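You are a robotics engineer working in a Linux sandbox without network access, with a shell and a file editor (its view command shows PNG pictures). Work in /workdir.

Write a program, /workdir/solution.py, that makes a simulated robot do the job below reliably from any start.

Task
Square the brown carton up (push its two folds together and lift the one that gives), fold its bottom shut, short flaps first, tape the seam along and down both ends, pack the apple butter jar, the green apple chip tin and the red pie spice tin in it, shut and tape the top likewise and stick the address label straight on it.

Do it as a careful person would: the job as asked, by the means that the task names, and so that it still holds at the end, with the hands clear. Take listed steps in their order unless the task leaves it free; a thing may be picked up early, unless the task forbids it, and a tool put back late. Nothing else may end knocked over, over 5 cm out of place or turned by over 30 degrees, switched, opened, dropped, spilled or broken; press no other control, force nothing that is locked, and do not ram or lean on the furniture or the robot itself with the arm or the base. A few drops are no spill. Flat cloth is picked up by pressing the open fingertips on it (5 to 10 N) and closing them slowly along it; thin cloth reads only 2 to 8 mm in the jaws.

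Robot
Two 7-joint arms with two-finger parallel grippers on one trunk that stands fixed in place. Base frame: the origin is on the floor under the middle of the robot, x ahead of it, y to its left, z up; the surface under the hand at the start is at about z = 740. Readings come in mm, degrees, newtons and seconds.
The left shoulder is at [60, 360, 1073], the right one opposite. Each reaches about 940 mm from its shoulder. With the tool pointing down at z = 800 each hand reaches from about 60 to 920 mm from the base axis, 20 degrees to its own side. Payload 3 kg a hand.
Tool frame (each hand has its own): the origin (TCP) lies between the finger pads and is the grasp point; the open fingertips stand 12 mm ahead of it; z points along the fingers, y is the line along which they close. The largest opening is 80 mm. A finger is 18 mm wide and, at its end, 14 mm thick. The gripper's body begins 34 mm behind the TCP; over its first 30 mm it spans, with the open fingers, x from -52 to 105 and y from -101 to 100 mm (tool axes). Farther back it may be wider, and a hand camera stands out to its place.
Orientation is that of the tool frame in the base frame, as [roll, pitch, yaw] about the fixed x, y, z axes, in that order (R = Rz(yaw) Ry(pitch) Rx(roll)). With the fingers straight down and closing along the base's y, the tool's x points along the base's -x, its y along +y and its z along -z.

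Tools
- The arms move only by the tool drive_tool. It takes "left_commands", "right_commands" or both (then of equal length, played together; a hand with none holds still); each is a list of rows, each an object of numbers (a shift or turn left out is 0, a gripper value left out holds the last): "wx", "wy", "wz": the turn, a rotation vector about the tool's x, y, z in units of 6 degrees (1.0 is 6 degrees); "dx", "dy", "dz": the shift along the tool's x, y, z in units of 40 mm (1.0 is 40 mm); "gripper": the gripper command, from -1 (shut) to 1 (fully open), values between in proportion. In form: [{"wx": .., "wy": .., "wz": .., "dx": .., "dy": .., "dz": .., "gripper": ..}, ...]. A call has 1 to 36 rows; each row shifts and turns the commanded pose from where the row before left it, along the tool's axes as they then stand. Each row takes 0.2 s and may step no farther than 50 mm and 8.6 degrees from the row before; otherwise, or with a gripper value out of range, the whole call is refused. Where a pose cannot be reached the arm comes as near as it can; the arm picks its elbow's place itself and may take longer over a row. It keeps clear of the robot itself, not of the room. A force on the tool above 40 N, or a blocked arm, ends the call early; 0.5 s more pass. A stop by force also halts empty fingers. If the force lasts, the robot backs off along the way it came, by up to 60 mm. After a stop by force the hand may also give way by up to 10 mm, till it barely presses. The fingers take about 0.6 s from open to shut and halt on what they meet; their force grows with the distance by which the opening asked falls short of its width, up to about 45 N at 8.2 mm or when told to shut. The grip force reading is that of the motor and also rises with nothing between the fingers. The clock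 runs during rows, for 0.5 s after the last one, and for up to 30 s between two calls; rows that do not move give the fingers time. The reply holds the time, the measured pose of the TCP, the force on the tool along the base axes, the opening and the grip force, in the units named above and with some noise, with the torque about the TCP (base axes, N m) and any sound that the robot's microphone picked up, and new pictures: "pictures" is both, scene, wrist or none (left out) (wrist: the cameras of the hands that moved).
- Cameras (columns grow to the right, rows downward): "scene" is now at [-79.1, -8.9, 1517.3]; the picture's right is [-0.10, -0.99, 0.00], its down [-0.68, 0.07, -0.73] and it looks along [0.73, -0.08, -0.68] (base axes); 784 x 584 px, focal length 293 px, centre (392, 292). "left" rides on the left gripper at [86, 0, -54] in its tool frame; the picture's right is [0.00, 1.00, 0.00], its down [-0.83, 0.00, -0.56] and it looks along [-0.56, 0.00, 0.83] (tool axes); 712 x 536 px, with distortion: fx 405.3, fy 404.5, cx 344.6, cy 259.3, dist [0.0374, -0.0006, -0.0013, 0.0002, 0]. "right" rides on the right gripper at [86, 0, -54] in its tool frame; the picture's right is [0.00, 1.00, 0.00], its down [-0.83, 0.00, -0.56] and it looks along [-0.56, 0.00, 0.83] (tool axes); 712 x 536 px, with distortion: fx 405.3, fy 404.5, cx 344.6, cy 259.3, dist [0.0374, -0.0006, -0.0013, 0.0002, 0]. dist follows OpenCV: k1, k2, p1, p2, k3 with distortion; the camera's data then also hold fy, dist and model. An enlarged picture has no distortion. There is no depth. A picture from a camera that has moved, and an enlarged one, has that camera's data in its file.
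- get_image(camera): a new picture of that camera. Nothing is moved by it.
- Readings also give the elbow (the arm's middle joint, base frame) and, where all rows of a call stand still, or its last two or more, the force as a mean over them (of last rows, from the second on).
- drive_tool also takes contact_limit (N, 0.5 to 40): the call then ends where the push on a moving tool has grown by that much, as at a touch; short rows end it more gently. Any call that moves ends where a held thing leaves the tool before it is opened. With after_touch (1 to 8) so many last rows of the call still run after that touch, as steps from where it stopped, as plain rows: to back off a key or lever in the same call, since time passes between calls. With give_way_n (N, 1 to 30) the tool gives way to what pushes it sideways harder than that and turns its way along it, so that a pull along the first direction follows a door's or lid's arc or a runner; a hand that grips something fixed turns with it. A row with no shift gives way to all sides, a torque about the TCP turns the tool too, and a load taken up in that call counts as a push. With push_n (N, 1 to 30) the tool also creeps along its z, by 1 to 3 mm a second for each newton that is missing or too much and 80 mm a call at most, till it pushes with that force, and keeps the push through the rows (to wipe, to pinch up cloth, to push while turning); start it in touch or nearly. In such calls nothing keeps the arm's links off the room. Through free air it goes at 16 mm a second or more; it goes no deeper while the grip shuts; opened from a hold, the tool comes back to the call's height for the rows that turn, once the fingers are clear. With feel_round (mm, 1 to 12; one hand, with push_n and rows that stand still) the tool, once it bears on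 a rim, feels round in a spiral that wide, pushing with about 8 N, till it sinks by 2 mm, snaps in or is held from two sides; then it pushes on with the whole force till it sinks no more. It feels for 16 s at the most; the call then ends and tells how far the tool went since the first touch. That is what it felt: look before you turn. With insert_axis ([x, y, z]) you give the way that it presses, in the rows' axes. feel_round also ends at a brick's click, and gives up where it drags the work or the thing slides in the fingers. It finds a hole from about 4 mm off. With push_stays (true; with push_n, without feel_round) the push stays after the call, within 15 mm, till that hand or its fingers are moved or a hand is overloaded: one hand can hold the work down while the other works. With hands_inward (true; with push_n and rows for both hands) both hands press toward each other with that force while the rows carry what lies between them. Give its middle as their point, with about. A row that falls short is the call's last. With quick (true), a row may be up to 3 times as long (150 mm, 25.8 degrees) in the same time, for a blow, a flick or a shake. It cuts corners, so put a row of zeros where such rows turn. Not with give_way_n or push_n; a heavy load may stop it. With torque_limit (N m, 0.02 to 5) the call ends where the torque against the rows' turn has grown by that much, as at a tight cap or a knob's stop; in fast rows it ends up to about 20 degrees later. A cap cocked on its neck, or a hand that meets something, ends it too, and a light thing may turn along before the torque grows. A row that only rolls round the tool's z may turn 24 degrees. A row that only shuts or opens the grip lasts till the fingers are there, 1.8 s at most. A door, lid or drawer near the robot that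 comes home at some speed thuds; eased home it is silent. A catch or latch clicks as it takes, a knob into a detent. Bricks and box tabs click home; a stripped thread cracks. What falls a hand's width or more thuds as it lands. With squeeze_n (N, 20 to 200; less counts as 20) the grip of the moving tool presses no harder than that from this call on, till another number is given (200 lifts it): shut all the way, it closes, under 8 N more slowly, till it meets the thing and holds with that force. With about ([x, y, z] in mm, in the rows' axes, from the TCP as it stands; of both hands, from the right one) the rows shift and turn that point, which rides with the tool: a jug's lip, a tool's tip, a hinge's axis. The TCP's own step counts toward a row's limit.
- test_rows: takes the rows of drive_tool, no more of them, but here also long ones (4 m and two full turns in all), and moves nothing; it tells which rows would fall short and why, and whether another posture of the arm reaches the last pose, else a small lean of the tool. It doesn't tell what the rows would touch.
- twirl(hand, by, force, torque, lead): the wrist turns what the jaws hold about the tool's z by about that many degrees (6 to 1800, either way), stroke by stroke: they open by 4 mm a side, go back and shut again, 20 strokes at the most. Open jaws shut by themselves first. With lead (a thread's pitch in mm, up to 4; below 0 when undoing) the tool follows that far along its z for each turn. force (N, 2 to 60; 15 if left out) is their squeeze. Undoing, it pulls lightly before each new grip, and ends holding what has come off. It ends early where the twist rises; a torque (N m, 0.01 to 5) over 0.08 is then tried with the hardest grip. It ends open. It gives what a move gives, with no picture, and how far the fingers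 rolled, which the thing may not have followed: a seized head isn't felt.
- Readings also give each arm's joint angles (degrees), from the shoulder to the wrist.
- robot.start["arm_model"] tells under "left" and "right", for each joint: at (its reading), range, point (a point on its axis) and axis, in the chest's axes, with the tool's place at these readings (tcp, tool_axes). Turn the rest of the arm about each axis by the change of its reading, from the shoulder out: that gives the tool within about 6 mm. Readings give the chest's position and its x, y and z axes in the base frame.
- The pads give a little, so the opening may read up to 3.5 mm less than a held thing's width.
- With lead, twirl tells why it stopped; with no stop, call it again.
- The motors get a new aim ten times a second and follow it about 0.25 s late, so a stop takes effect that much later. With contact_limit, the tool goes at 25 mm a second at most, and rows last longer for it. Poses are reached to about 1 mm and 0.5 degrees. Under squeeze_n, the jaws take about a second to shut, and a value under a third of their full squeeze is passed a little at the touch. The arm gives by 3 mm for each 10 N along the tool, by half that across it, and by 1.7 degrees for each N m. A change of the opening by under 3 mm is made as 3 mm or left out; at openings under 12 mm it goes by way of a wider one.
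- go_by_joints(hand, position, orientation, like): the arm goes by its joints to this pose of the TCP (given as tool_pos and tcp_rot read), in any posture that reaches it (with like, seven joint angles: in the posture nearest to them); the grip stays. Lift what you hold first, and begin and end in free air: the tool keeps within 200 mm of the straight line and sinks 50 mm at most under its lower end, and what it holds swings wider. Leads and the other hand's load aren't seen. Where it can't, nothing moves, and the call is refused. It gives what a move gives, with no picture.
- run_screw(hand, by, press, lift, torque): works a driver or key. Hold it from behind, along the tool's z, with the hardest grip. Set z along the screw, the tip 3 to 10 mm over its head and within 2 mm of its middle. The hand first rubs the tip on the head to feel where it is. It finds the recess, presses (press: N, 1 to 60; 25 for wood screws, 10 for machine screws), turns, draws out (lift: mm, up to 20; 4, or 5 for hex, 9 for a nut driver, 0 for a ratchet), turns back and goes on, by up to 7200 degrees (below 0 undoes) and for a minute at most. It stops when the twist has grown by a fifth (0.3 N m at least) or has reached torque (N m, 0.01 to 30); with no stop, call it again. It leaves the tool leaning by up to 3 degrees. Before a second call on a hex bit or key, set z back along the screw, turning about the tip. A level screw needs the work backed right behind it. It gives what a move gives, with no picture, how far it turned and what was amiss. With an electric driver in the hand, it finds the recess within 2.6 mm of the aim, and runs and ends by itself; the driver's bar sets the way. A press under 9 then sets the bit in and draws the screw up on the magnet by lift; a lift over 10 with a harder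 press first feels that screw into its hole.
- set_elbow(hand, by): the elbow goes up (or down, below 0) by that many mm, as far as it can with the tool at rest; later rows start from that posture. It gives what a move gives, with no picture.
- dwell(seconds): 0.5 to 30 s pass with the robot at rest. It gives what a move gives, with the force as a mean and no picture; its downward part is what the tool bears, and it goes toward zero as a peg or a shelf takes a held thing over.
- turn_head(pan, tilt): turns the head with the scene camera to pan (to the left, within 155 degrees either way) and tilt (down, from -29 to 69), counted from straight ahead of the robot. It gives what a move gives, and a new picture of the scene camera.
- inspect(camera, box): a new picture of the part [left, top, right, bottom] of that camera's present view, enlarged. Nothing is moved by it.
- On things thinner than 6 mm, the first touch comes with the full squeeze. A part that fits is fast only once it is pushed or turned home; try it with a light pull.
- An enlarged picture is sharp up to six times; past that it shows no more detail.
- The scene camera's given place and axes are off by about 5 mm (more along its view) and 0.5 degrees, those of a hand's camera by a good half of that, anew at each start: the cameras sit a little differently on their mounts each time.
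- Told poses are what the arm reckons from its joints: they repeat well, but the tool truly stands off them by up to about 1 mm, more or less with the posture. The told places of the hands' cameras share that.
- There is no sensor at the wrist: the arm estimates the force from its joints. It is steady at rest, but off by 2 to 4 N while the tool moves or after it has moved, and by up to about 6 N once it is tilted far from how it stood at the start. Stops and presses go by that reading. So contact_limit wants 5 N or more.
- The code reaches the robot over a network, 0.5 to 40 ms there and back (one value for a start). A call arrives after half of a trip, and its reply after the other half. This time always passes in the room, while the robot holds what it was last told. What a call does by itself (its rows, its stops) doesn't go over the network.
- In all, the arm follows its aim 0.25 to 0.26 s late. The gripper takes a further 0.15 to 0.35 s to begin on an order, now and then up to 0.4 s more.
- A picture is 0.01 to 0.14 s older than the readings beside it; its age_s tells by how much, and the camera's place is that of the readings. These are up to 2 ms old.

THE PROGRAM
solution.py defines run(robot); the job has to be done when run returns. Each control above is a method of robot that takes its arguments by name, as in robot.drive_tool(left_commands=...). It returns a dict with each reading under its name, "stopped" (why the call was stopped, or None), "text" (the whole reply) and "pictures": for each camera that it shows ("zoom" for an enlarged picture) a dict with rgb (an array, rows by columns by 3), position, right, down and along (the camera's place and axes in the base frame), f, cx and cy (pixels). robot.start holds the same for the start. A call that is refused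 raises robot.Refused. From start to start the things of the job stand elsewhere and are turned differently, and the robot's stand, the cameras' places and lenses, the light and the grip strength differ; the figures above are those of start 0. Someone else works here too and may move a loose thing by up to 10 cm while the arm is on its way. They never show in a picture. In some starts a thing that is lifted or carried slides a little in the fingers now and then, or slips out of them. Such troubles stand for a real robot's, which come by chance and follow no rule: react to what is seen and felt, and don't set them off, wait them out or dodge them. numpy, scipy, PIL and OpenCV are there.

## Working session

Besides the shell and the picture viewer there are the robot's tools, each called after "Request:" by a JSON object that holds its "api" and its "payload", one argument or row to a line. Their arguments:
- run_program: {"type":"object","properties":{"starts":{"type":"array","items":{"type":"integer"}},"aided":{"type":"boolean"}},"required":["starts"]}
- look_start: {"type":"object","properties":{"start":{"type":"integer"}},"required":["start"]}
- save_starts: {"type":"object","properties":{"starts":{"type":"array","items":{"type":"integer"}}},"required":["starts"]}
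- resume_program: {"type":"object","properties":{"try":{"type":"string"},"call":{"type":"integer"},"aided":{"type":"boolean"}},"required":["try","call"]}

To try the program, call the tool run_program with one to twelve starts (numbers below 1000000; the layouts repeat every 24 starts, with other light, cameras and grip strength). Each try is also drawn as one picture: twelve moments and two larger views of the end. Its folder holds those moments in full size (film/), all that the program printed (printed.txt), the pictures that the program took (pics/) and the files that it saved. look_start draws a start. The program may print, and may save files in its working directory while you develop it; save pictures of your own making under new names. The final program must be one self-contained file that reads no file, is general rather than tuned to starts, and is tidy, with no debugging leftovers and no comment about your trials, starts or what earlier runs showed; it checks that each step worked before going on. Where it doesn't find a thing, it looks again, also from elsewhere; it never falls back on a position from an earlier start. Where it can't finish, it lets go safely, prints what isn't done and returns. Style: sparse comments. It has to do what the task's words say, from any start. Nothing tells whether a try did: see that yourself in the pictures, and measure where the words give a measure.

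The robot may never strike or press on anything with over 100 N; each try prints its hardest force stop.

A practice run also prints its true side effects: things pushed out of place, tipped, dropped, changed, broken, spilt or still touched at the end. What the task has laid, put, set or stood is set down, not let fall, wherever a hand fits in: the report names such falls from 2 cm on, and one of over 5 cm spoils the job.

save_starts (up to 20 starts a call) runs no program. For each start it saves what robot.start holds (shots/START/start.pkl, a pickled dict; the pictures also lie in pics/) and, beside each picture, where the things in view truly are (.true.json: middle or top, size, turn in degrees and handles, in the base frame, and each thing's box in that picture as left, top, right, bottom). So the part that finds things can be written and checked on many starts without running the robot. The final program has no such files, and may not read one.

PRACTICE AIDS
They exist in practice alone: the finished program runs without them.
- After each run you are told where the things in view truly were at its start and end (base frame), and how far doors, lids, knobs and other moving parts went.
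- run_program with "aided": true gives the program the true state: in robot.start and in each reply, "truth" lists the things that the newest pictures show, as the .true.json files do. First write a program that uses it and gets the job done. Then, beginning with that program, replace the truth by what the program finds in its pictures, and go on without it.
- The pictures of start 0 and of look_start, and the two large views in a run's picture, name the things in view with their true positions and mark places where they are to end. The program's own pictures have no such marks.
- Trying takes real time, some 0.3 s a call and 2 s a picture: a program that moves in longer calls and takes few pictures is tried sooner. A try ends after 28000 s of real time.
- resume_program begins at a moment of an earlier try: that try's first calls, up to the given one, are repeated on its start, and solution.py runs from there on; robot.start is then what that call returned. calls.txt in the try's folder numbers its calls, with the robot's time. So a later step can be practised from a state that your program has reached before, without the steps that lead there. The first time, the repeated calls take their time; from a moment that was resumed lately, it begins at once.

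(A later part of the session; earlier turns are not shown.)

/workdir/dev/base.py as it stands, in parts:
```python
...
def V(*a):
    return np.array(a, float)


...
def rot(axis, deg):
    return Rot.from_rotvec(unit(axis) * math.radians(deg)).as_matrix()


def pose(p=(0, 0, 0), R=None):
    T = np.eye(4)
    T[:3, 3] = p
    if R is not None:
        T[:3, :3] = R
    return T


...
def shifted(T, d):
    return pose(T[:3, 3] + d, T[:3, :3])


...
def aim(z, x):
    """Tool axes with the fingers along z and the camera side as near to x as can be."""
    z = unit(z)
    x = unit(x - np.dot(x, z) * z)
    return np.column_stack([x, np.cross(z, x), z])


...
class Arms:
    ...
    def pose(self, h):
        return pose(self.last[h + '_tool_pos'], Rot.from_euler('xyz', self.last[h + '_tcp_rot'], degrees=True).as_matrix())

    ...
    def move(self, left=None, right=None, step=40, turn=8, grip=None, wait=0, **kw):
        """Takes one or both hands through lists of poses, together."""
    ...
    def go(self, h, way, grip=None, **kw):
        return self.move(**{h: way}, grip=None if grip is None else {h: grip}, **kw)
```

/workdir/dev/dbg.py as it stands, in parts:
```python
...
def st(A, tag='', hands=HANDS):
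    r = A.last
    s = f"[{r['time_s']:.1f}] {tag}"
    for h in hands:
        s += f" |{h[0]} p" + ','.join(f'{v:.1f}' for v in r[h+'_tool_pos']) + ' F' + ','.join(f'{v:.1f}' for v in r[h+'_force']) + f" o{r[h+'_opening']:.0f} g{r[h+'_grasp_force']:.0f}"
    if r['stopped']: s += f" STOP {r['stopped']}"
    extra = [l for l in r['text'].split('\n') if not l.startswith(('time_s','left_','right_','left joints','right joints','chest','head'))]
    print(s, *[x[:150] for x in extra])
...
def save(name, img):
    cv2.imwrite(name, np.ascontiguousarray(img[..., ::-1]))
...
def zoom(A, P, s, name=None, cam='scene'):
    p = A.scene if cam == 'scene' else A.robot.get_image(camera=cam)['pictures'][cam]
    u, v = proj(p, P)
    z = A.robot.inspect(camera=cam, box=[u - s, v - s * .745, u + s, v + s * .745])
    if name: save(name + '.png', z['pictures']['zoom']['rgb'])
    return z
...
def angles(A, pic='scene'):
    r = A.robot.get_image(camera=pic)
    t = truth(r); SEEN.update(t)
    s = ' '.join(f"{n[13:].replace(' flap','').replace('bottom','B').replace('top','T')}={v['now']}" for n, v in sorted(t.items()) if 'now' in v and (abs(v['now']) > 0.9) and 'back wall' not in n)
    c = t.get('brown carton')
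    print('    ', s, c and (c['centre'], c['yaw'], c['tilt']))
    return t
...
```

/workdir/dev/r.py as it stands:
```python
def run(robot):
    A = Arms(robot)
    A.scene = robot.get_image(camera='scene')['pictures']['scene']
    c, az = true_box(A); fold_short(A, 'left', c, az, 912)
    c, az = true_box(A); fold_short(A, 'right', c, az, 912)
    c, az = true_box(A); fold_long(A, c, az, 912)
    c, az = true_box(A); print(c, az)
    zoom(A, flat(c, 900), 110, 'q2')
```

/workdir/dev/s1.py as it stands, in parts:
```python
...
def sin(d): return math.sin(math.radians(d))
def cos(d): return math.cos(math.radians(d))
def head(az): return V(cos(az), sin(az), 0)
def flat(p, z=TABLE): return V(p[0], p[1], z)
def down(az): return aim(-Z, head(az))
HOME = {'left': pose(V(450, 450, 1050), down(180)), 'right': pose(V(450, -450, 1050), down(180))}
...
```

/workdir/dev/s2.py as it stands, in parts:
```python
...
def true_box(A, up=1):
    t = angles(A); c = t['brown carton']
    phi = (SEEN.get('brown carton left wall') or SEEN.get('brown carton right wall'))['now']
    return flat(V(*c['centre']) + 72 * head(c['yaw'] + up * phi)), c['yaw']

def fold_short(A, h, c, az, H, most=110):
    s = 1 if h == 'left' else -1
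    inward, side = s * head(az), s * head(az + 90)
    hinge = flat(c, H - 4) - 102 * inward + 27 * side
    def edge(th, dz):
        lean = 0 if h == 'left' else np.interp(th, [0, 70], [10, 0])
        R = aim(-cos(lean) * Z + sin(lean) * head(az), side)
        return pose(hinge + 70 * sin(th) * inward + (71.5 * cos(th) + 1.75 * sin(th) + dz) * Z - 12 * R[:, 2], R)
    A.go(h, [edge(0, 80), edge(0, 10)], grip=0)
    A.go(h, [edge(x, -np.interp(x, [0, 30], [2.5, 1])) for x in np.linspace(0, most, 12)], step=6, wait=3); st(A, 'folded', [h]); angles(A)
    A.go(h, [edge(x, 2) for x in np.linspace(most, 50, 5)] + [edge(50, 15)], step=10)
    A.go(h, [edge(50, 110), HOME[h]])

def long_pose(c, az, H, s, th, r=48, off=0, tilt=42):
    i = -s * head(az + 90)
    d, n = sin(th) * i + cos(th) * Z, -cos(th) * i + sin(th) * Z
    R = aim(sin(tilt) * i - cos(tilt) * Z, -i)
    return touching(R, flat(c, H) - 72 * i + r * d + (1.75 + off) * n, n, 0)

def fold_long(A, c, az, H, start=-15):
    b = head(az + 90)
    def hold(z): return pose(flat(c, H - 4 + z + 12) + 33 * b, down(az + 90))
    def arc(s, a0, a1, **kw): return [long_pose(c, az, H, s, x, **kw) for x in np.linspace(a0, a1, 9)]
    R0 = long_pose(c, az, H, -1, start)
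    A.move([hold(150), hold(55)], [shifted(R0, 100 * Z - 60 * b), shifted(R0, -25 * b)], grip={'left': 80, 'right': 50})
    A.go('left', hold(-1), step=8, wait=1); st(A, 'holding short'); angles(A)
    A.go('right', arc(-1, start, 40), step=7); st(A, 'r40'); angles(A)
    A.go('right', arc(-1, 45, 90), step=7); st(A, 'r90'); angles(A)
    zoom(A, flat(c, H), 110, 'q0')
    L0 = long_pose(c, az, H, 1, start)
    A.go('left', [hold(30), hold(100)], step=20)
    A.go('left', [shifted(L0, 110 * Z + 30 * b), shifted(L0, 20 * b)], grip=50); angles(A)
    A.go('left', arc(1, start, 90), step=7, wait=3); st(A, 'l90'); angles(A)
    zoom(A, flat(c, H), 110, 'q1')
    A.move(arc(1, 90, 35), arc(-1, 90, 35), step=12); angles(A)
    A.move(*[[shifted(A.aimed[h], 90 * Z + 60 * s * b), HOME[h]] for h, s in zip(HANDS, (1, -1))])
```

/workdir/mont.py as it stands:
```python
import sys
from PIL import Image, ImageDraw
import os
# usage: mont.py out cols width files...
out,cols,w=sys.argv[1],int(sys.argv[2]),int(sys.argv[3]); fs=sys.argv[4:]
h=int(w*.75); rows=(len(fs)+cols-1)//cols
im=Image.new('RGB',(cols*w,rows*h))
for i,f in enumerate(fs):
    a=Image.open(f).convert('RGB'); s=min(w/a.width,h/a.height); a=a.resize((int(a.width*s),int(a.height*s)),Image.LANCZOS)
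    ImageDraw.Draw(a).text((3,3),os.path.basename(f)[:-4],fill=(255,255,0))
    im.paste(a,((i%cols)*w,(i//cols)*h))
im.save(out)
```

View /workdir/runs/021_start3/film.png

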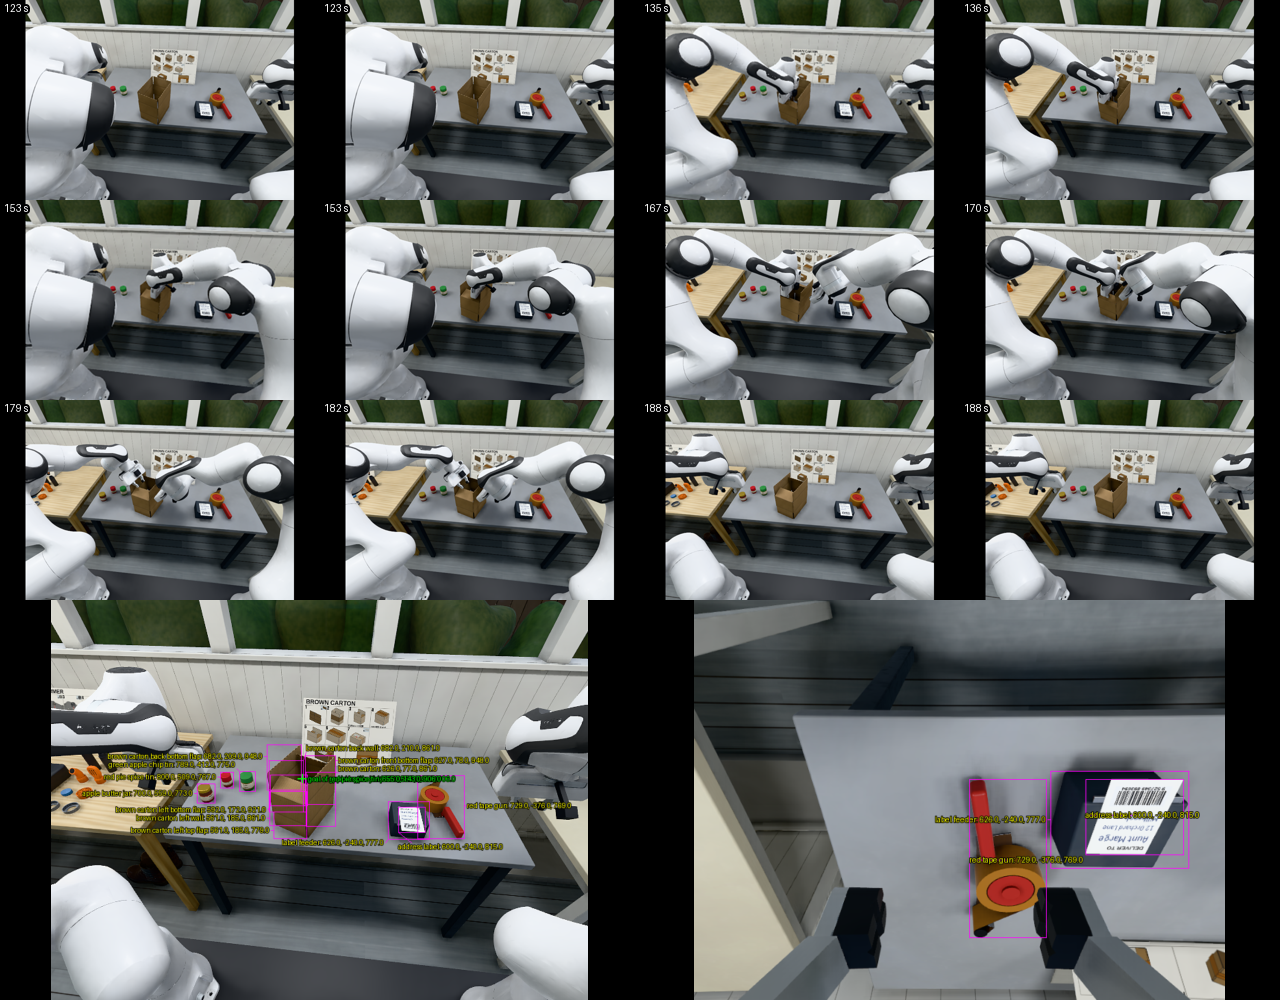

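```bash
cd /workdir; python3 - <<'E'
from PIL import Image
import glob
fs=['089','092','096','099','102','104','106']
ims=[Image.open(f'runs/021_start3/pics/{f}_scene.png').crop((270,130,470,330)).resize((400,400),Image.LANCZOS) for f in fs]
im=Image.new('RGB',(1600,800))
for i,a in enumerate(ims): im.paste(a,((i%4)*400,(i//4)*400))
im.paste(Image.open('runs/021_start3/q0.png').resize((400,300)),(1200,400))
im.save('v/m.png')
E
grep -n . runs/021_start3/calls.txt | tail -60 | cut -c1-140
```

```text
38:38 66.6 s drive_tool
39:39 68.5 s drive_tool
40:40 72.5 s drive_tool
41:41 74.0 s drive_tool
42:42 74.0 s get_image
43:43 76.9 s drive_tool
44:44 79.1 s drive_tool
45:45 79.1 s get_image
46:46 94.6 s dwell
47:47 99.1 s drive_tool
48:48 99.1 s get_image
49:49 102.8 s drive_tool
50:50 102.8 s get_image
51:51 106.7 s drive_tool
52:52 108.0 s drive_tool
53:53 109.9 s drive_tool
54:54 110.0 s get_image
55:55 115.7 s drive_tool
56:56 115.7 s get_image
57:57 115.7 s inspect
58:58 118.3 s drive_tool
59:59 118.3 s get_image
60:60 120.5 s drive_tool
61:61 123.2 s drive_tool
62:62 123.2 s get_image
63:63 123.2 s inspect
64:64 123.2 s get_image
65:65 123.2 s get_image
66:66 127.1 s drive_tool
67:67 134.9 s drive_tool
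68:68 135.8 s drive_tool
69:69 135.8 s get_image
70:70 138.5 s drive_tool
71:71 142.4 s drive_tool
72:72 142.4 s get_image
73:73 146.2 s drive_tool
74:74 153.5 s drive_tool
75:75 153.5 s get_image
76:76 156.2 s drive_tool
77:77 160.1 s drive_tool
78:78 160.1 s get_image
79:79 164.8 s drive_tool
80:80 166.9 s drive_tool
81:81 166.9 s get_image
82:82 169.9 s drive_tool
83:83 169.9 s get_image
84:84 173.7 s drive_tool
85:85 173.7 s get_image
86:86 173.8 s inspect
87:87 176.3 s drive_tool
88:88 178.8 s drive_tool
89:89 178.8 s get_image
90:90 181.6 s drive_tool
91:91 181.6 s get_image
92:92 181.6 s inspect
93:93 182.9 s drive_tool
94:94 182.9 s get_image
95:95 187.8 s drive_tool
96:96 187.8 s get_image
97:97 187.8 s inspect
```

View /workdir/v/m.png

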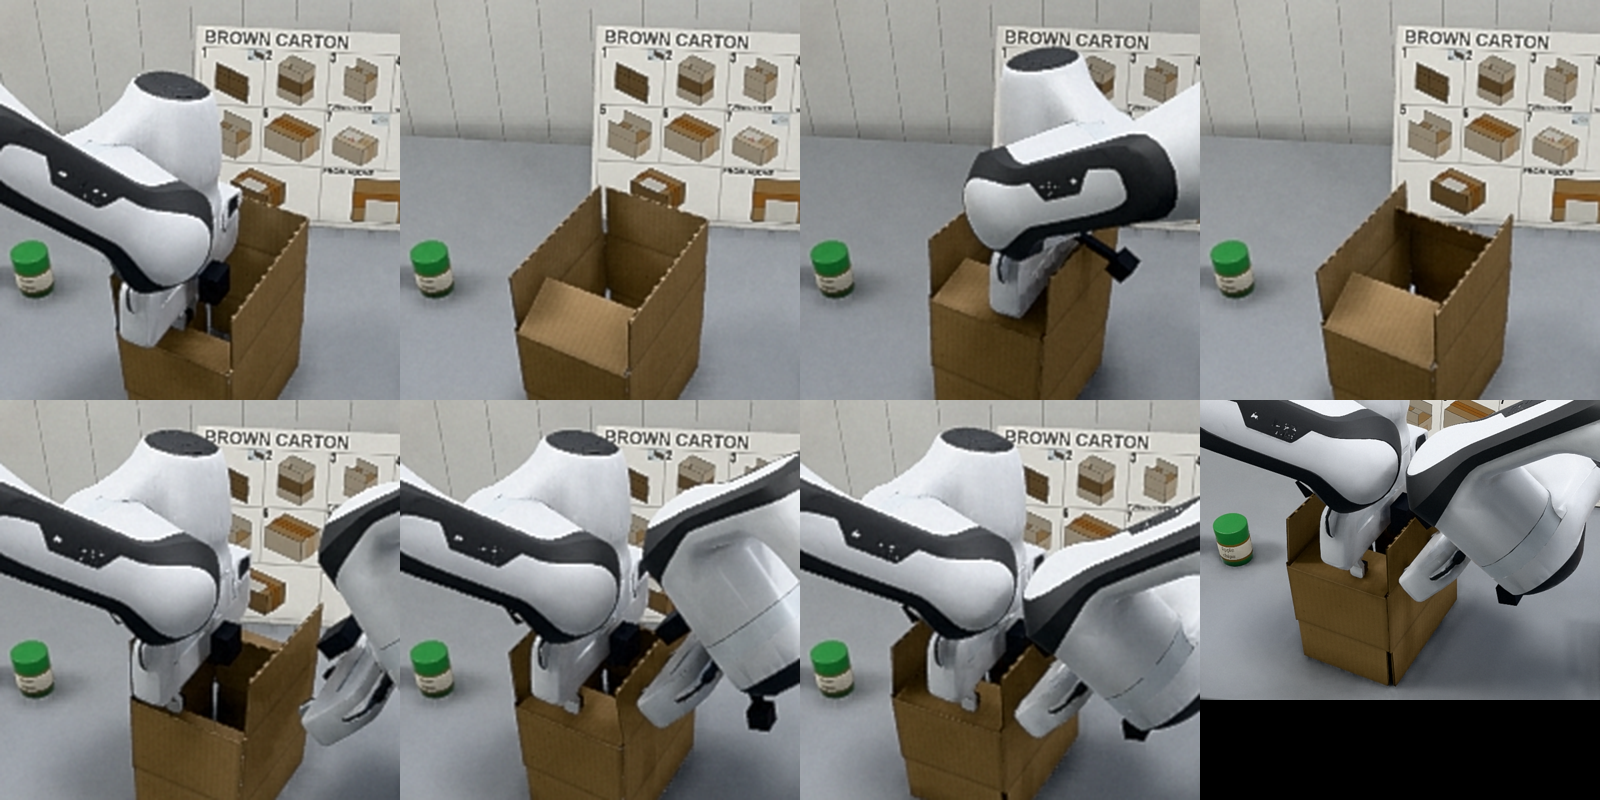

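```bash
cd /workdir; python3 - <<'E'
import re
s=open('dev/s2.py').read()
a=s.index('def fold_short'); b=s.index('def long_pose')
new='''def fold_short(A, h, c, az, H, most=108):
    s = 1 if h == 'left' else -1
    inward, side = s * head(az), s * head(az + 90)
    hinge = flat(c, H - 4) - 102 * inward + 27 * side
    def edge(th, dz):
        lean = 0 if h == 'left' else np.interp(th, [0, 20, 65], [20, 20, 0])
        R = aim(-cos(lean) * Z - sin(lean) * side, side)
        return pose(hinge + (70 * sin(th) - 4) * inward + (70 * cos(th) + 1.75 * sin(th) + dz) * Z - R @ V(9, 0, 12) + 9 * side, R)
    A.go(h, [edge(0, 80), edge(0, 10)], grip=0)
    for dz in (3, 1, -1, -2, -3):
        A.go(h, edge(0, dz), wait=2); st(A, f'dz {dz} want {edge(0, dz)[2,3]:.1f}', [h])
    def arc(a0, a1, n): return [edge(x, -np.interp(x, [0, 30], [3, 1])) for x in np.linspace(a0, a1, n)]
    A.go(h, arc(5, 30, 6), step=6); st(A, '30', [h]); angles(A)
    A.go(h, arc(40, most, 8), step=10, wait=3); st(A, 'folded', [h]); angles(A)
    A.go(h, [edge(x, 2) for x in np.linspace(most, 50, 5)] + [edge(50, 15)], step=14)
    A.go(h, [edge(50, 110), HOME[h]])

'''
s=s[:a]+new+s[b:]
s=s.replace("A.go('right', arc(-1, start, 40), step=7); st(A, 'r40'); angles(A)","A.go('right', arc(-1, start, 40), step=7); st(A, 'r40'); t = angles(A)\n    if t['brown carton front bottom flap']['now'] < 20: return")
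s=s.replace("r=48, off=0","r=56, off=0")
open('dev/s2.py','w').write(s)
E
cat dev/mk.sh; cd dev && ./mk.sh base.py dbg.py s1.py s2.py r.py
```

```text
#!/bin/bash
cd /workdir/dev; cat "$@" > ../solution.py; python3 -m py_compile ../solution.py
```

Request:
{"api": "resume_program", "payload": {
  "try": "018_start3",
  "call": 63,
  "aided": true
}}

```text
start 3: the program ran to its end; ended at 180 s after 35 calls; force stops 0; side effects: parcel left bottom is still touched; parcel right bottom is still touched; parcel front bottom is still touched; picture: runs/022_start3/film.png
truly, at the start (base frame, mm): brown carton middle [680.0, 110.0, 742.0], turned -90.0 degrees; apple butter jar middle [656.0, 328.0, 773.0], turned -22.0 degrees; brown carton inside top [635.0, 110.0, 813.0], turned -90.0 degrees; green apple chip tin middle [789.0, 412.0, 775.0], turned -95.0 degrees; red pie spice tin middle [800.0, 318.0, 767.0], turned -48.0 degrees; address label middle [600.0, -240.0, 815.0], turned -90.0 degrees; label feeder middle [626.0, -240.0, 777.0], turned -90.0 degrees; brown carton right bottom flap middle [598.0, -60.0, 744.0], turned to -0.0 degrees (shut 90.0, open 0.0); brown carton back bottom flap middle [594.0, -30.0, 751.0], turned to 0.0 degrees (shut 90.0, open 0.0); brown carton right wall middle [680.0, -60.0, 744.0], turned to 2.0 degrees (shut 90.0, open 0.0); brown carton back wall middle [680.0, -30.0, 751.0], turned to 178.0 degrees (shut 90.0, open 0.0); brown carton right top flap middle [762.0, -60.0, 744.0], turned to -0.0 degrees (shut 90.0, open 0.0); brown carton back top flap middle [766.0, -30.0, 751.0], turned to 0.0 degrees (shut 90.0, open 0.0); red tape gun middle [729.0, -376.0, 769.0], turned 10.0 degrees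; brown carton front bottom flap middle [594.0, 110.0, 742.0], turned to 0.0 degrees (shut 90.0, open 0.0); brown carton left bottom flap middle [598.0, 140.0, 748.0], turned to 0.0 degrees (shut 90.0, open 0.0)
truly, at the end (base frame, mm): brown carton middle [593.0, 63.0, 871.0], turned -20.0 degrees; apple butter jar middle [700.0, 559.0, 773.0], turned -22.0 degrees; brown carton inside top [618.0, 134.0, 910.0], turned -20.0 degrees; green apple chip tin middle [789.0, 412.0, 775.0], turned -95.0 degrees; red pie spice tin middle [800.0, 509.0, 767.0], turned -49.0 degrees; address label middle [600.0, -240.0, 815.0], turned -90.0 degrees; brown carton front bottom flap middle [598.0, 77.0, 956.0], turned to 13.0 degrees (shut 90.0, open 0.0); brown carton left bottom flap middle [558.0, 153.0, 905.0], turned to 103.0 degrees (shut 90.0, open 0.0); brown carton back bottom flap middle [650.0, 202.0, 946.0], turned to 0.1 degrees (shut 90.0, open 0.0); brown carton right bottom flap middle [685.0, 111.0, 906.0], turned to 99.5 degrees (shut 90.0, open 0.0); brown carton back wall middle [648.0, 195.0, 860.0], turned to 92.8 degrees (shut 90.0, open 0.0); brown carton left wall middle [524.0, 164.0, 866.0], turned to 87.2 degrees (shut 90.0, open 0.0); brown carton right wall middle [716.0, 95.0, 866.0], turned to 87.2 degrees (shut 90.0, open 0.0); brown carton back top flap middle [644.0, 185.0, 775.0], turned to 6.9 degrees (shut 90.0, open 0.0); brown carton front top flap middle [591.0, 57.0, 785.0], turned to 1.4 degrees (shut 90.0, open 0.0); brown carton left top flap middle [522.0, 158.0, 784.0], turned to 0.0 degrees (shut 90.0, open 0.0)
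truly, parts that move: brown carton right bottom flap turns from 90 (shut) to 0 (open) degrees: -0 at the start, -0 to 111.9 on the way, 99.5 at the end; brown carton back bottom flap turns from 90 (shut) to 0 (open) degrees: 0 at the start, -0.2 to 0.2 on the way, 0.1 at the end; brown carton right wall turns from 90 (shut) to 0 (open) degrees: 2 at the start, 2 to 87.4 on the way, 87.2 at the end; brown carton back wall turns from 90 (shut) to 0 (open) degrees: 178 at the start, 92.6 to 178 on the way, 92.8 at the end; brown carton right top flap turns from 90 (shut) to 0 (open) degrees: -0 at the start, -0 to -0 on the way, -0 at the end; brown carton back top flap turns from 90 (shut) to 0 (open) degrees: 0 at the start, -0.1 to 6.9 on the way, 6.9 at the end; brown carton front bottom flap turns from 90 (shut) to 0 (open) degrees: 0 at the start, 0 to 13 on the way, 13 at the end; brown carton left bottom flap turns from 90 (shut) to 0 (open) degrees: 0 at the start, 0 to 113.4 on the way, 103 at the end
     left wall=87.4 ([580.0, 46.0, 861.0], -20.0, 90)
[128.2] dz 3 want 993.0 |l p516.6,174.1,991.6 F-0.7,0.9,0.8 o0 g21
[129.4] dz 1 want 991.0 |l p517.1,173.9,991.3 F-1.4,0.9,4.9 o0 g22
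[130.5] dz -1 want 989.0 |l p517.3,173.6,991.2 F-1.1,1.7,9.8 o0 g21
[131.6] dz -2 want 988.0 |l p517.6,173.7,991.1 F-1.8,0.1,12.4 o0 g21
[132.7] dz -3 want 987.0 |l p518.5,173.3,990.7 F-1.5,1.3,15.4 o0 g21
[135.0] 30 |l p550.3,161.5,980.9 F-0.5,1.9,9.4 o0 g22
     left B=30.9 left wall=87.4 right wall=87.4 ([581.0, 47.0, 861.0], -20.0, 90)
[139.4] folded |l p579.4,150.9,900.8 F1.6,-1.4,10.2 o0 g21
     back T=1.8 left B=113.4 left wall=87.3 right wall=87.3 ([580.0, 49.0, 862.0], -20.0, 90)
     back T=1.3 left B=59.6 left wall=87.2 ([577.0, 50.0, 861.0], -20.0, 90)
[150.8] dz 3 want 995.4 |r p694.2,50.0,995.6 F2.2,-2.2,1.9 o0 g22
[151.9] dz 1 want 993.4 |r p693.6,50.7,993.7 F0.6,-3.0,0.3 o0 g22
[153.0] dz -1 want 991.4 |r p693.6,50.6,993.4 F0.1,-3.2,3.1 o0 g22
[154.2] dz -2 want 990.4 |r p693.7,50.6,993.2 F0.1,-3.3,4.7 o0 g22
[155.3] dz -3 want 989.4 |r p694.0,50.6,992.9 F-0.5,-3.7,6.5 o0 g22
[158.0] 30 |r p662.7,62.8,986.7 F2.2,-3.3,7.9 o0 g22
     back T=1.0 front T=1.6 left B=59.5 left wall=87.4 right B=23.2 right wall=87.4 ([571.0, 51.0, 861.0], -20.0, 90)
[162.3] folded |r p632.6,78.2,902.4 F-0.3,-1.3,7.4 o0 g22
     back T=1.1 front T=1.4 left B=68.0 left wall=87.3 right B=111.9 right wall=87.3 ([577.0, 47.0, 861.0], -20.0, 90)
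     back T=1.0 left B=59.5 left wall=87.3 right B=58.7 ([578.0, 46.0, 861.0], -20.0, 90)
[176.5] holding short |l p615.4,143.5,916.8 F-1.4,1.1,5.9 o79 g0 |r p562.6,-8.3,969.0 F2.0,-2.5,0.0 o50 g0
     front T=1.3 left B=97.0 left wall=87.2 right B=95.2 right wall=87.2 ([584.0, 44.0, 861.0], -21.0, 90)
[179.7] r40 |l p616.2,145.4,916.8 F0.9,3.8,4.8 o80 g0 |r p589.3,62.7,961.3 F-0.6,-7.5,3.6 o50 g0
     back T=6.9 front B=13.0 front T=1.4 left B=103.0 left wall=87.2 right B=99.5 right wall=87.2 ([593.0, 63.0, 871.0], -20.0, 94)
     back T=6.9 front B=13.0 front T=1.4 left B=103.0 left wall=87.2 right B=99.5 right wall=87.2 ([593.0, 63.0, 871.0], -20.0, 94)
[620.9 129.4 740. ] -20.0
```

```bash
cd /workdir; python3 - <<'E'
s=open('dev/s2.py').read()
a=s.index('def long_pose')
new='''def long_pose(c, az, H, s, th, dz):
    i = -s * head(az + 90)
    tilt = np.interp(th, [0, 50], [28, 42])
    R = aim(sin(tilt) * i - cos(tilt) * Z, -i)
    d, n = sin(th) * i + cos(th) * Z, -cos(th) * i + sin(th) * Z
    edge = flat(c, H) - 72 * i + 70 * d + 1.75 * n
    sunk = 9 * max(0, sin(th + tilt - 90))
    return pose(edge + sunk * n + dz * Z - 12 * R[:, 2], R)

def fold_long(A, c, az, H):
    b = head(az + 90)
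    def hold(z): return pose(flat(c, H - 4 + z + 12) + 33 * b, down(az + 90))
    def arc(s, a0, a1, n): return [long_pose(c, az, H, s, x, -np.interp(x, [0, 30], [3, 1])) for x in np.linspace(a0, a1, n)]
    R0 = long_pose(c, az, H, -1, 0, 10)
    A.move([hold(150), hold(55)], [shifted(R0, 80 * Z - 60 * b), shifted(R0, 10 * Z)], grip={'left': 80, 'right': 0})
    A.go('left', hold(1), step=8, wait=1); st(A, 'holding short'); angles(A)
    A.go('right', arc(-1, 0, 0, 1), step=7, wait=2); st(A, 'r0')
    A.go('right', arc(-1, 5, 30, 6), step=7); st(A, 'r30'); t = angles(A)
    if t['brown carton front bottom flap']['now'] < 15: return
    A.go('right', arc(-1, 40, 90, 6), step=9, wait=3); st(A, 'r90'); angles(A)
    zoom(A, flat(c, H), 110, 'q0')
    A.go('left', [hold(30), hold(150)], step=20)
    A.move(HOME['left'])
    A.go('right', [long_pose(c, az, H, -1, x, 3) for x in np.linspace(90, 35, 5)] + [shifted(long_pose(c, az, H, -1, 35, 60), -40 * b)], step=14)
    A.move(right=HOME['right'])
    c, az = true_box(A)
    L0 = long_pose(c, az, H, 1, 0, 10)
    A.go('left', [shifted(L0, 80 * Z), L0], grip=0)
    A.go('left', arc(1, 0, 0, 1), step=7, wait=2); st(A, 'l0')
    A.go('left', arc(1, 5, 30, 6), step=7); st(A, 'l30'); angles(A)
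    A.go('left', arc(1, 40, 90, 6), step=9, wait=3); st(A, 'l90'); angles(A)
    zoom(A, flat(c, H), 110, 'q1')
    A.go('left', [long_pose(c, az, H, 1, x, 3) for x in np.linspace(90, 35, 5)] + [shifted(long_pose(c, az, H, 1, 35, 60), 40 * b)], step=14)
    A.move(HOME['left'])
'''
s=s[:a]+new
s=s.replace("""    for dz in (3, 1, -1, -2, -3):
        A.go(h, edge(0, dz), wait=2); st(A, f'dz {dz} want {edge(0, dz)[2,3]:.1f}', [h])
""","    A.go(h, edge(0, -3), step=7, wait=1)\n")
open('dev/s2.py','w').write(s)
E
grep -n "" runs/022_start3/calls.txt | tail -16; cat > dev/r.py <<'E'
def run(robot):
    A = Arms(robot)
    A.scene = robot.get_image(camera='scene')['pictures']['scene']
    c, az = true_box(A); fold_long(A, c, az, 913)
    c, az = true_box(A); print(c, az)
    zoom(A, flat(c, 900), 110, 'q2')
E
cd dev && ./mk.sh base.py dbg.py s1.py s2.py r.py
```

```text
83:83 154.2 s drive_tool
84:84 155.3 s drive_tool
85:85 158.0 s drive_tool
86:86 158.0 s get_image
87:87 162.3 s drive_tool
88:88 162.3 s get_image
89:89 164.8 s drive_tool
90:90 169.5 s drive_tool
91:91 169.5 s get_image
92:92 174.4 s drive_tool
93:93 176.5 s drive_tool
94:94 176.5 s get_image
95:95 179.7 s drive_tool
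96:96 179.7 s get_image
97:97 179.7 s get_image
98:98 179.7 s inspect
```

Request:
{"api": "resume_program", "payload": {
  "try": "022_start3",
  "call": 91,
  "aided": true
}}

```text
start 3: the program ran to its end; ended at 211 s after 27 calls; force stops 1, the hardest at 54 N; side effects: none; picture: runs/023_start3/film.png
truly, at the start (base frame, mm): brown carton middle [680.0, 110.0, 742.0], turned -90.0 degrees; apple butter jar middle [656.0, 328.0, 773.0], turned -22.0 degrees; brown carton inside top [635.0, 110.0, 813.0], turned -90.0 degrees; green apple chip tin middle [789.0, 412.0, 775.0], turned -95.0 degrees; red pie spice tin middle [800.0, 318.0, 767.0], turned -48.0 degrees; address label middle [600.0, -240.0, 815.0], turned -90.0 degrees; label feeder middle [626.0, -240.0, 777.0], turned -90.0 degrees; brown carton right bottom flap middle [598.0, -60.0, 744.0], turned to -0.0 degrees (shut 90.0, open 0.0); brown carton back bottom flap middle [594.0, -30.0, 751.0], turned to 0.0 degrees (shut 90.0, open 0.0); brown carton right wall middle [680.0, -60.0, 744.0], turned to 2.0 degrees (shut 90.0, open 0.0); brown carton back wall middle [680.0, -30.0, 751.0], turned to 178.0 degrees (shut 90.0, open 0.0); brown carton right top flap middle [762.0, -60.0, 744.0], turned to -0.0 degrees (shut 90.0, open 0.0); brown carton back top flap middle [766.0, -30.0, 751.0], turned to 0.0 degrees (shut 90.0, open 0.0); red tape gun middle [729.0, -376.0, 769.0], turned 10.0 degrees; brown carton front bottom flap middle [594.0, 110.0, 742.0], turned to 0.0 degrees (shut 90.0, open 0.0); brown carton left bottom flap middle [598.0, 140.0, 748.0], turned to 0.0 degrees (shut 90.0, open 0.0)
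truly, at the end (base frame, mm): brown carton middle [629.0, 229.0, 861.0], turned 29.0 degrees; apple butter jar middle [700.0, 559.0, 773.0], turned -22.0 degrees; brown carton inside top [594.0, 292.0, 906.0], turned 29.0 degrees; green apple chip tin middle [789.0, 412.0, 775.0], turned -95.0 degrees; red pie spice tin middle [800.0, 509.0, 767.0], turned -49.0 degrees; address label middle [600.0, -240.0, 815.0], turned -90.0 degrees; brown carton back bottom flap middle [570.0, 333.0, 938.0], turned to 43.1 degrees (shut 90.0, open 0.0); brown carton back wall middle [558.0, 354.0, 861.0], turned to 90.0 degrees (shut 90.0, open 0.0); brown carton left bottom flap middle [536.0, 259.0, 911.0], turned to 86.1 degrees (shut 90.0, open 0.0); brown carton right bottom flap middle [651.0, 324.0, 911.0], turned to 85.9 degrees (shut 90.0, open 0.0); brown carton left wall middle [505.0, 242.0, 861.0], turned to 90.0 degrees (shut 90.0, open 0.0); brown carton front bottom flap middle [620.0, 245.0, 943.0], turned to 30.7 degrees (shut 90.0, open 0.0); brown carton back top flap middle [558.0, 354.0, 775.0], turned to -0.1 degrees (shut 90.0, open 0.0); brown carton right wall middle [682.0, 342.0, 861.0], turned to 90.0 degrees (shut 90.0, open 0.0); brown carton left top flap middle [505.0, 242.0, 779.0], turned to 0.0 degrees (shut 90.0, open 0.0); brown carton right top flap middle [682.0, 341.0, 779.0], turned to -0.0 degrees (shut 90.0, open 0.0)
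truly, parts that move: brown carton right bottom flap turns from 90 (shut) to 0 (open) degrees: -0 at the start, -0 to 111.9 on the way, 85.9 at the end; brown carton back bottom flap turns from 90 (shut) to 0 (open) degrees: 0 at the start, -1.5 to 89.1 on the way, 43.1 at the end; brown carton right wall turns from 90 (shut) to 0 (open) degrees: 2 at the start, 2 to 90 on the way, 90 at the end; brown carton back wall turns from 90 (shut) to 0 (open) degrees: 178 at the start, 90 to 178 on the way, 90 at the end; brown carton right top flap turns from 90 (shut) to 0 (open) degrees: -0 at the start, -0 to -0 on the way, -0 at the end; brown carton back top flap turns from 90 (shut) to 0 (open) degrees: 0 at the start, -1.8 to 6.2 on the way, -0.1 at the end; brown carton front bottom flap turns from 90 (shut) to 0 (open) degrees: 0 at the start, 0 to 77.9 on the way, 30.7 at the end; brown carton left bottom flap turns from 90 (shut) to 0 (open) degrees: 0 at the start, 0 to 113.4 on the way, 86.1 at the end
     back T=1.0 left B=59.5 left wall=87.3 right B=58.7 ([578.0, 46.0, 861.0], -20.0, 90)
[176.4] holding short |l p617.6,144.0,920.8 F-0.7,0.2,5.2 o79 g0 |r p579.7,37.0,1015.3 F-0.8,-2.8,1.2 o0 g22
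     back T=1.0 left B=90.9 left wall=87.2 right B=91.6 right wall=87.2 ([579.0, 45.0, 861.0], -21.0, 90)
[178.1] r0 |l p617.6,144.0,920.8 F-0.5,0.2,5.1 o79 g0 |r p579.6,37.4,993.9 F0.9,-0.2,4.5 o0 g22
[179.8] r30 |l p618.5,145.4,920.8 F0.2,3.0,5.0 o80 g0 |r p591.3,67.4,986.3 F-1.8,-5.9,3.9 o0 g22
     back T=2.5 front B=26.5 left B=90.9 left wall=87.3 right B=91.6 right wall=87.3 ([580.0, 47.0, 861.0], -21.0, 90)
[184.6] r90 |l p618.9,147.0,916.3 F5.3,4.5,-7.0 o80 g0 |r p604.3,100.5,940.3 F-3.0,-9.1,17.6 o0 g22
     back T=6.2 front B=77.9 front T=-1.0 left B=96.1 left wall=87.3 right B=96.7 ([581.0, 54.0, 861.0], -21.0, 90)
   !! stopped: stopped in row 3 (right hand): the force on the tool passed its limit at 54 N (the readings are from after the stop) (hand on the other arm); the commanded pose
     back B=-1.5 back T=1.4 front B=36.7 left B=87.5 left wall=88.2 right B=82.9 right wall=88.2 ([623.0, 231.0, 861.0], 29.0, 90)
[200.3] l0 |l p552.1,364.4,994.8 F-1.0,-2.0,12.3 o0 g23 |r p447.9,-452.1,1059.1 F1.3,-2.6,1.1 o0 g0 stops so far: 1, the hardest at 54 N
[202.1] l30 |l p568.7,335.9,988.4 F-0.1,0.1,16.5 o0 g24 |r p447.9,-452.1,1059.1 F0.6,-2.5,0.4 o0 g0 stops so far: 1, the hardest at 54 N
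     back B=24.3 back T=-1.8 front B=31.9 left B=85.1 left wall=89.5 right B=83.6 right wall=89.5 ([628.0, 229.0, 861.0], 29.0, 90)
[205.6] l90 |l p585.3,304.8,929.8 F1.2,0.7,5.1 o0 g23 |r p448.1,-451.9,1059.1 F-0.8,-0.9,0.1 o0 g0 stops so far: 1, the hardest at 54 N
     back B=89.1 front B=30.7 left B=89.6 left wall=90.0 right B=89.6 right wall=90.0 ([628.0, 231.0, 861.0], 29.0, 90)
     back B=43.1 front B=30.7 left B=86.1 left wall=90.0 right B=85.9 right wall=90.0 ([629.0, 229.0, 861.0], 29.0, 90)
[594.1 292.  740. ] 29.0
```

```bash
cd /workdir
ls -t v | head -60; ls runs/0{01,02,03,04,05,06}*/ | head -60
```

```text
m.png
a.png
b.png
m1.png
m0.png
runs/003_start2/:
calls.txt
film
film.png
pics
printed.txt
solution.py

runs/004_start3/:
calls.txt
film
film.png
g0.png
g1.png
g2.png
g3.png
g4.png
g5.png
g6.png
pics
printed.txt
solution.py

runs/005_start3/:
calls.txt
film
film.png
h0.png
h1.png
h2.png
hf0.png
hf1.png
hf2.png
n0.png
n1.png
n2.png
pics
printed.txt
solution.py

runs/006_start22/:
calls.txt
film
film.png
pics
printed.txt
s15.png
s45.png
s72.png
send.png
solution.pyls: cannot access 'runs/001*/': No such file or directory
ls: cannot access 'runs/002*/': No such file or directory
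```

```bash
cd /workdir; python3 mont.py v/m.png 3 560 runs/004_start3/g{0,1,2,3,4,5}.png runs/005_start3/{h0,h1,h2,n0,n1,n2}.png
```

```text
(no output)
```

View /workdir/v/m.png

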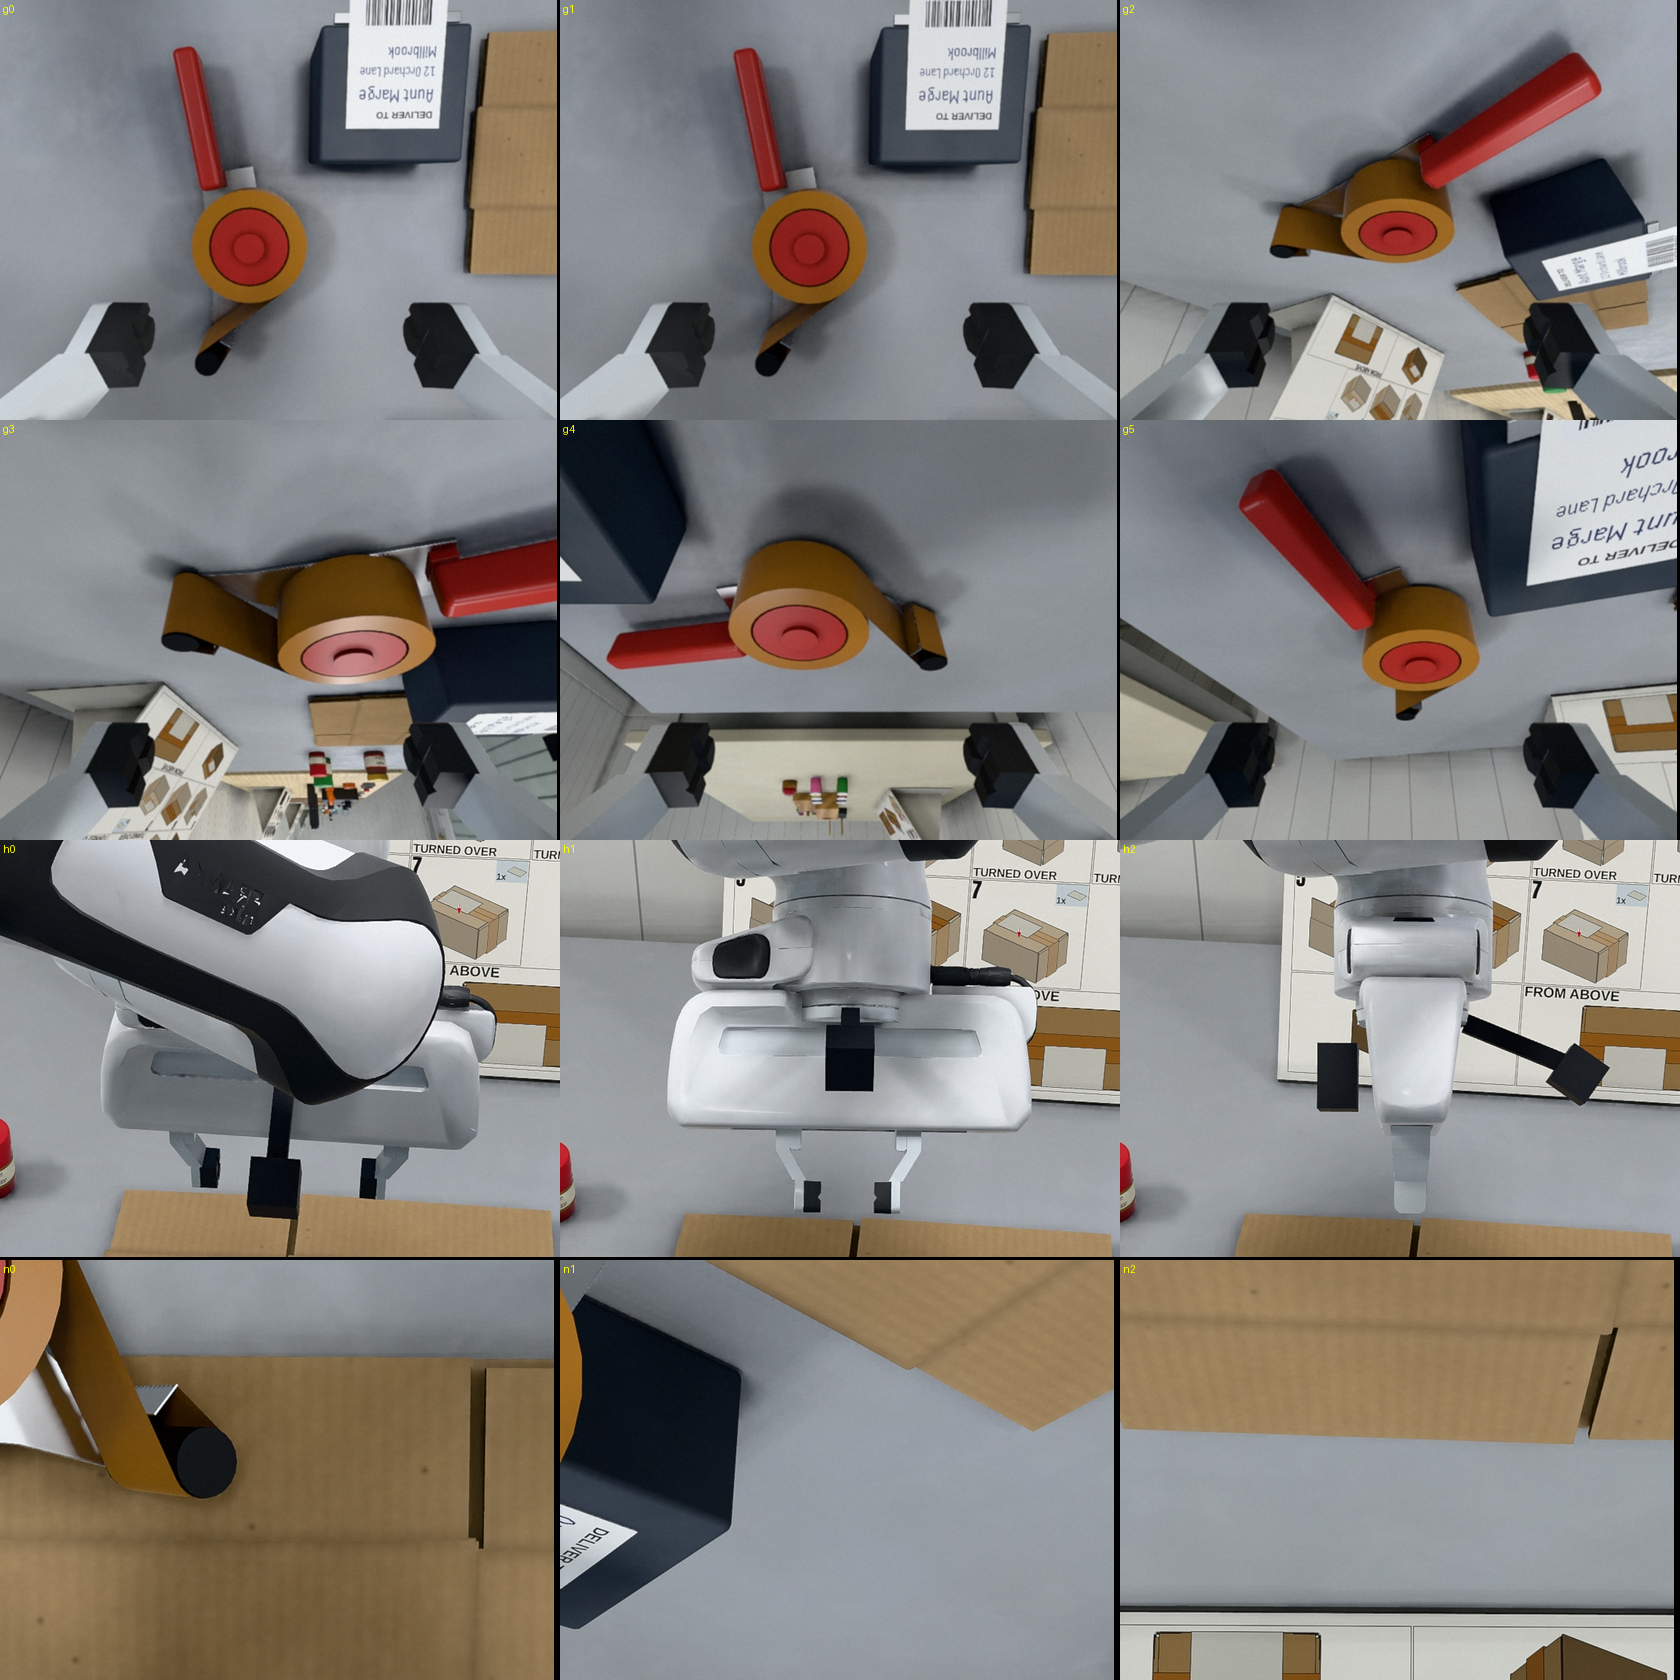

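```bash
cd /workdir; python3 - <<'E'
s=open('dev/s2.py').read()
a=s.index("    A.go('right', arc(-1, 5, 30, 6)")
new='''    A.go('right', arc(-1, 5, 35, 6), step=7); st(A, 'r30'); t = angles(A)
    if t['brown carton front bottom flap']['now'] < 15: return
    A.go('left', [hold(30), shifted(hold(90), 4 * b), shifted(hold(170), 60 * b), HOME['left']], step=30); angles(A)
    A.go('right', arc(-1, 45, 91, 6), step=9, wait=3); st(A, 'r90'); angles(A)
    A.go('right', [long_pose(c, az, H, -1, x, 3) for x in np.linspace(90, 35, 5)] + [shifted(long_pose(c, az, H, -1, 35, 60), -40 * b), HOME['right']], step=25)
    c, az = true_box(A)
    L0 = long_pose(c, az, H, 1, 0, 10)
    A.go('left', [shifted(L0, 80 * Z), L0], grip=0)
    A.go('left', arc(1, 0, 0, 1), step=7, wait=1)
    A.go('left', arc(1, 5, 30, 6) + arc(1, 40, 91, 6), step=9, wait=3); st(A, 'l90'); angles(A)
    A.go('left', [long_pose(c, az, H, 1, x, 3) for x in np.linspace(90, 35, 5)] + [long_pose(c, az, H, 1, 35, 40)], step=14)

def hold_flaps(A, c, az, H, a=-75):
    def hold(z): return pose(flat(c, H + 2 + z + 12) + a * head(az), down(az + 180))
    A.go('left', [hold(110), hold(60)], grip=70)
    A.go('left', hold(0), step=8, wait=2); st(A, 'flat', ['left']); angles(A)
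    A.go('left', hold(-3), step=8, wait=2); st(A, 'flat', ['left']); angles(A)

def gun_frame(t):
    return pose(V(*t['centre']), rot(Z, t['yaw']))

GRIP = pose(V(-40, -17, 0), aim(-Z, -X))
def take_gun(A, G):
    T = G @ GRIP
    A.go('right', [shifted(T, 130 * Z), shifted(T, 50 * Z)], grip=50)
    A.go('right', T, step=12, wait=1); st(A, 'at gun', ['right'])
    A.move(grip={'right': 0}, wait=3); st(A, 'gripped', ['right'])
    A.go('right', shifted(T, 120 * Z), step=15, wait=2); st(A, 'lifted', ['right'])
'''
s=s[:a]+new
open('dev/s2.py','w').write(s)
E
cat > dev/r.py <<'E'
def run(robot):
    A = Arms(robot)
    A.scene = robot.get_image(camera='scene')['pictures']['scene']
    c, az = true_box(A); fold_long(A, c, az, 913)
    c, az = true_box(A); print(c, az)
    hold_flaps(A, c, az, 913)
    zoom(A, flat(c, 900), 110, 'q2')
    t = angles(A); print(t['red tape gun'])
    take_gun(A, gun_frame(t['red tape gun']))
    t = angles(A, 'right'); print(t.get('red tape gun'))
    save('q3.png', A.robot.get_image(camera='right')['pictures']['right']['rgb'])
E
cd dev && ./mk.sh base.py dbg.py s1.py s2.py r.py
```

```text
(no output)
```

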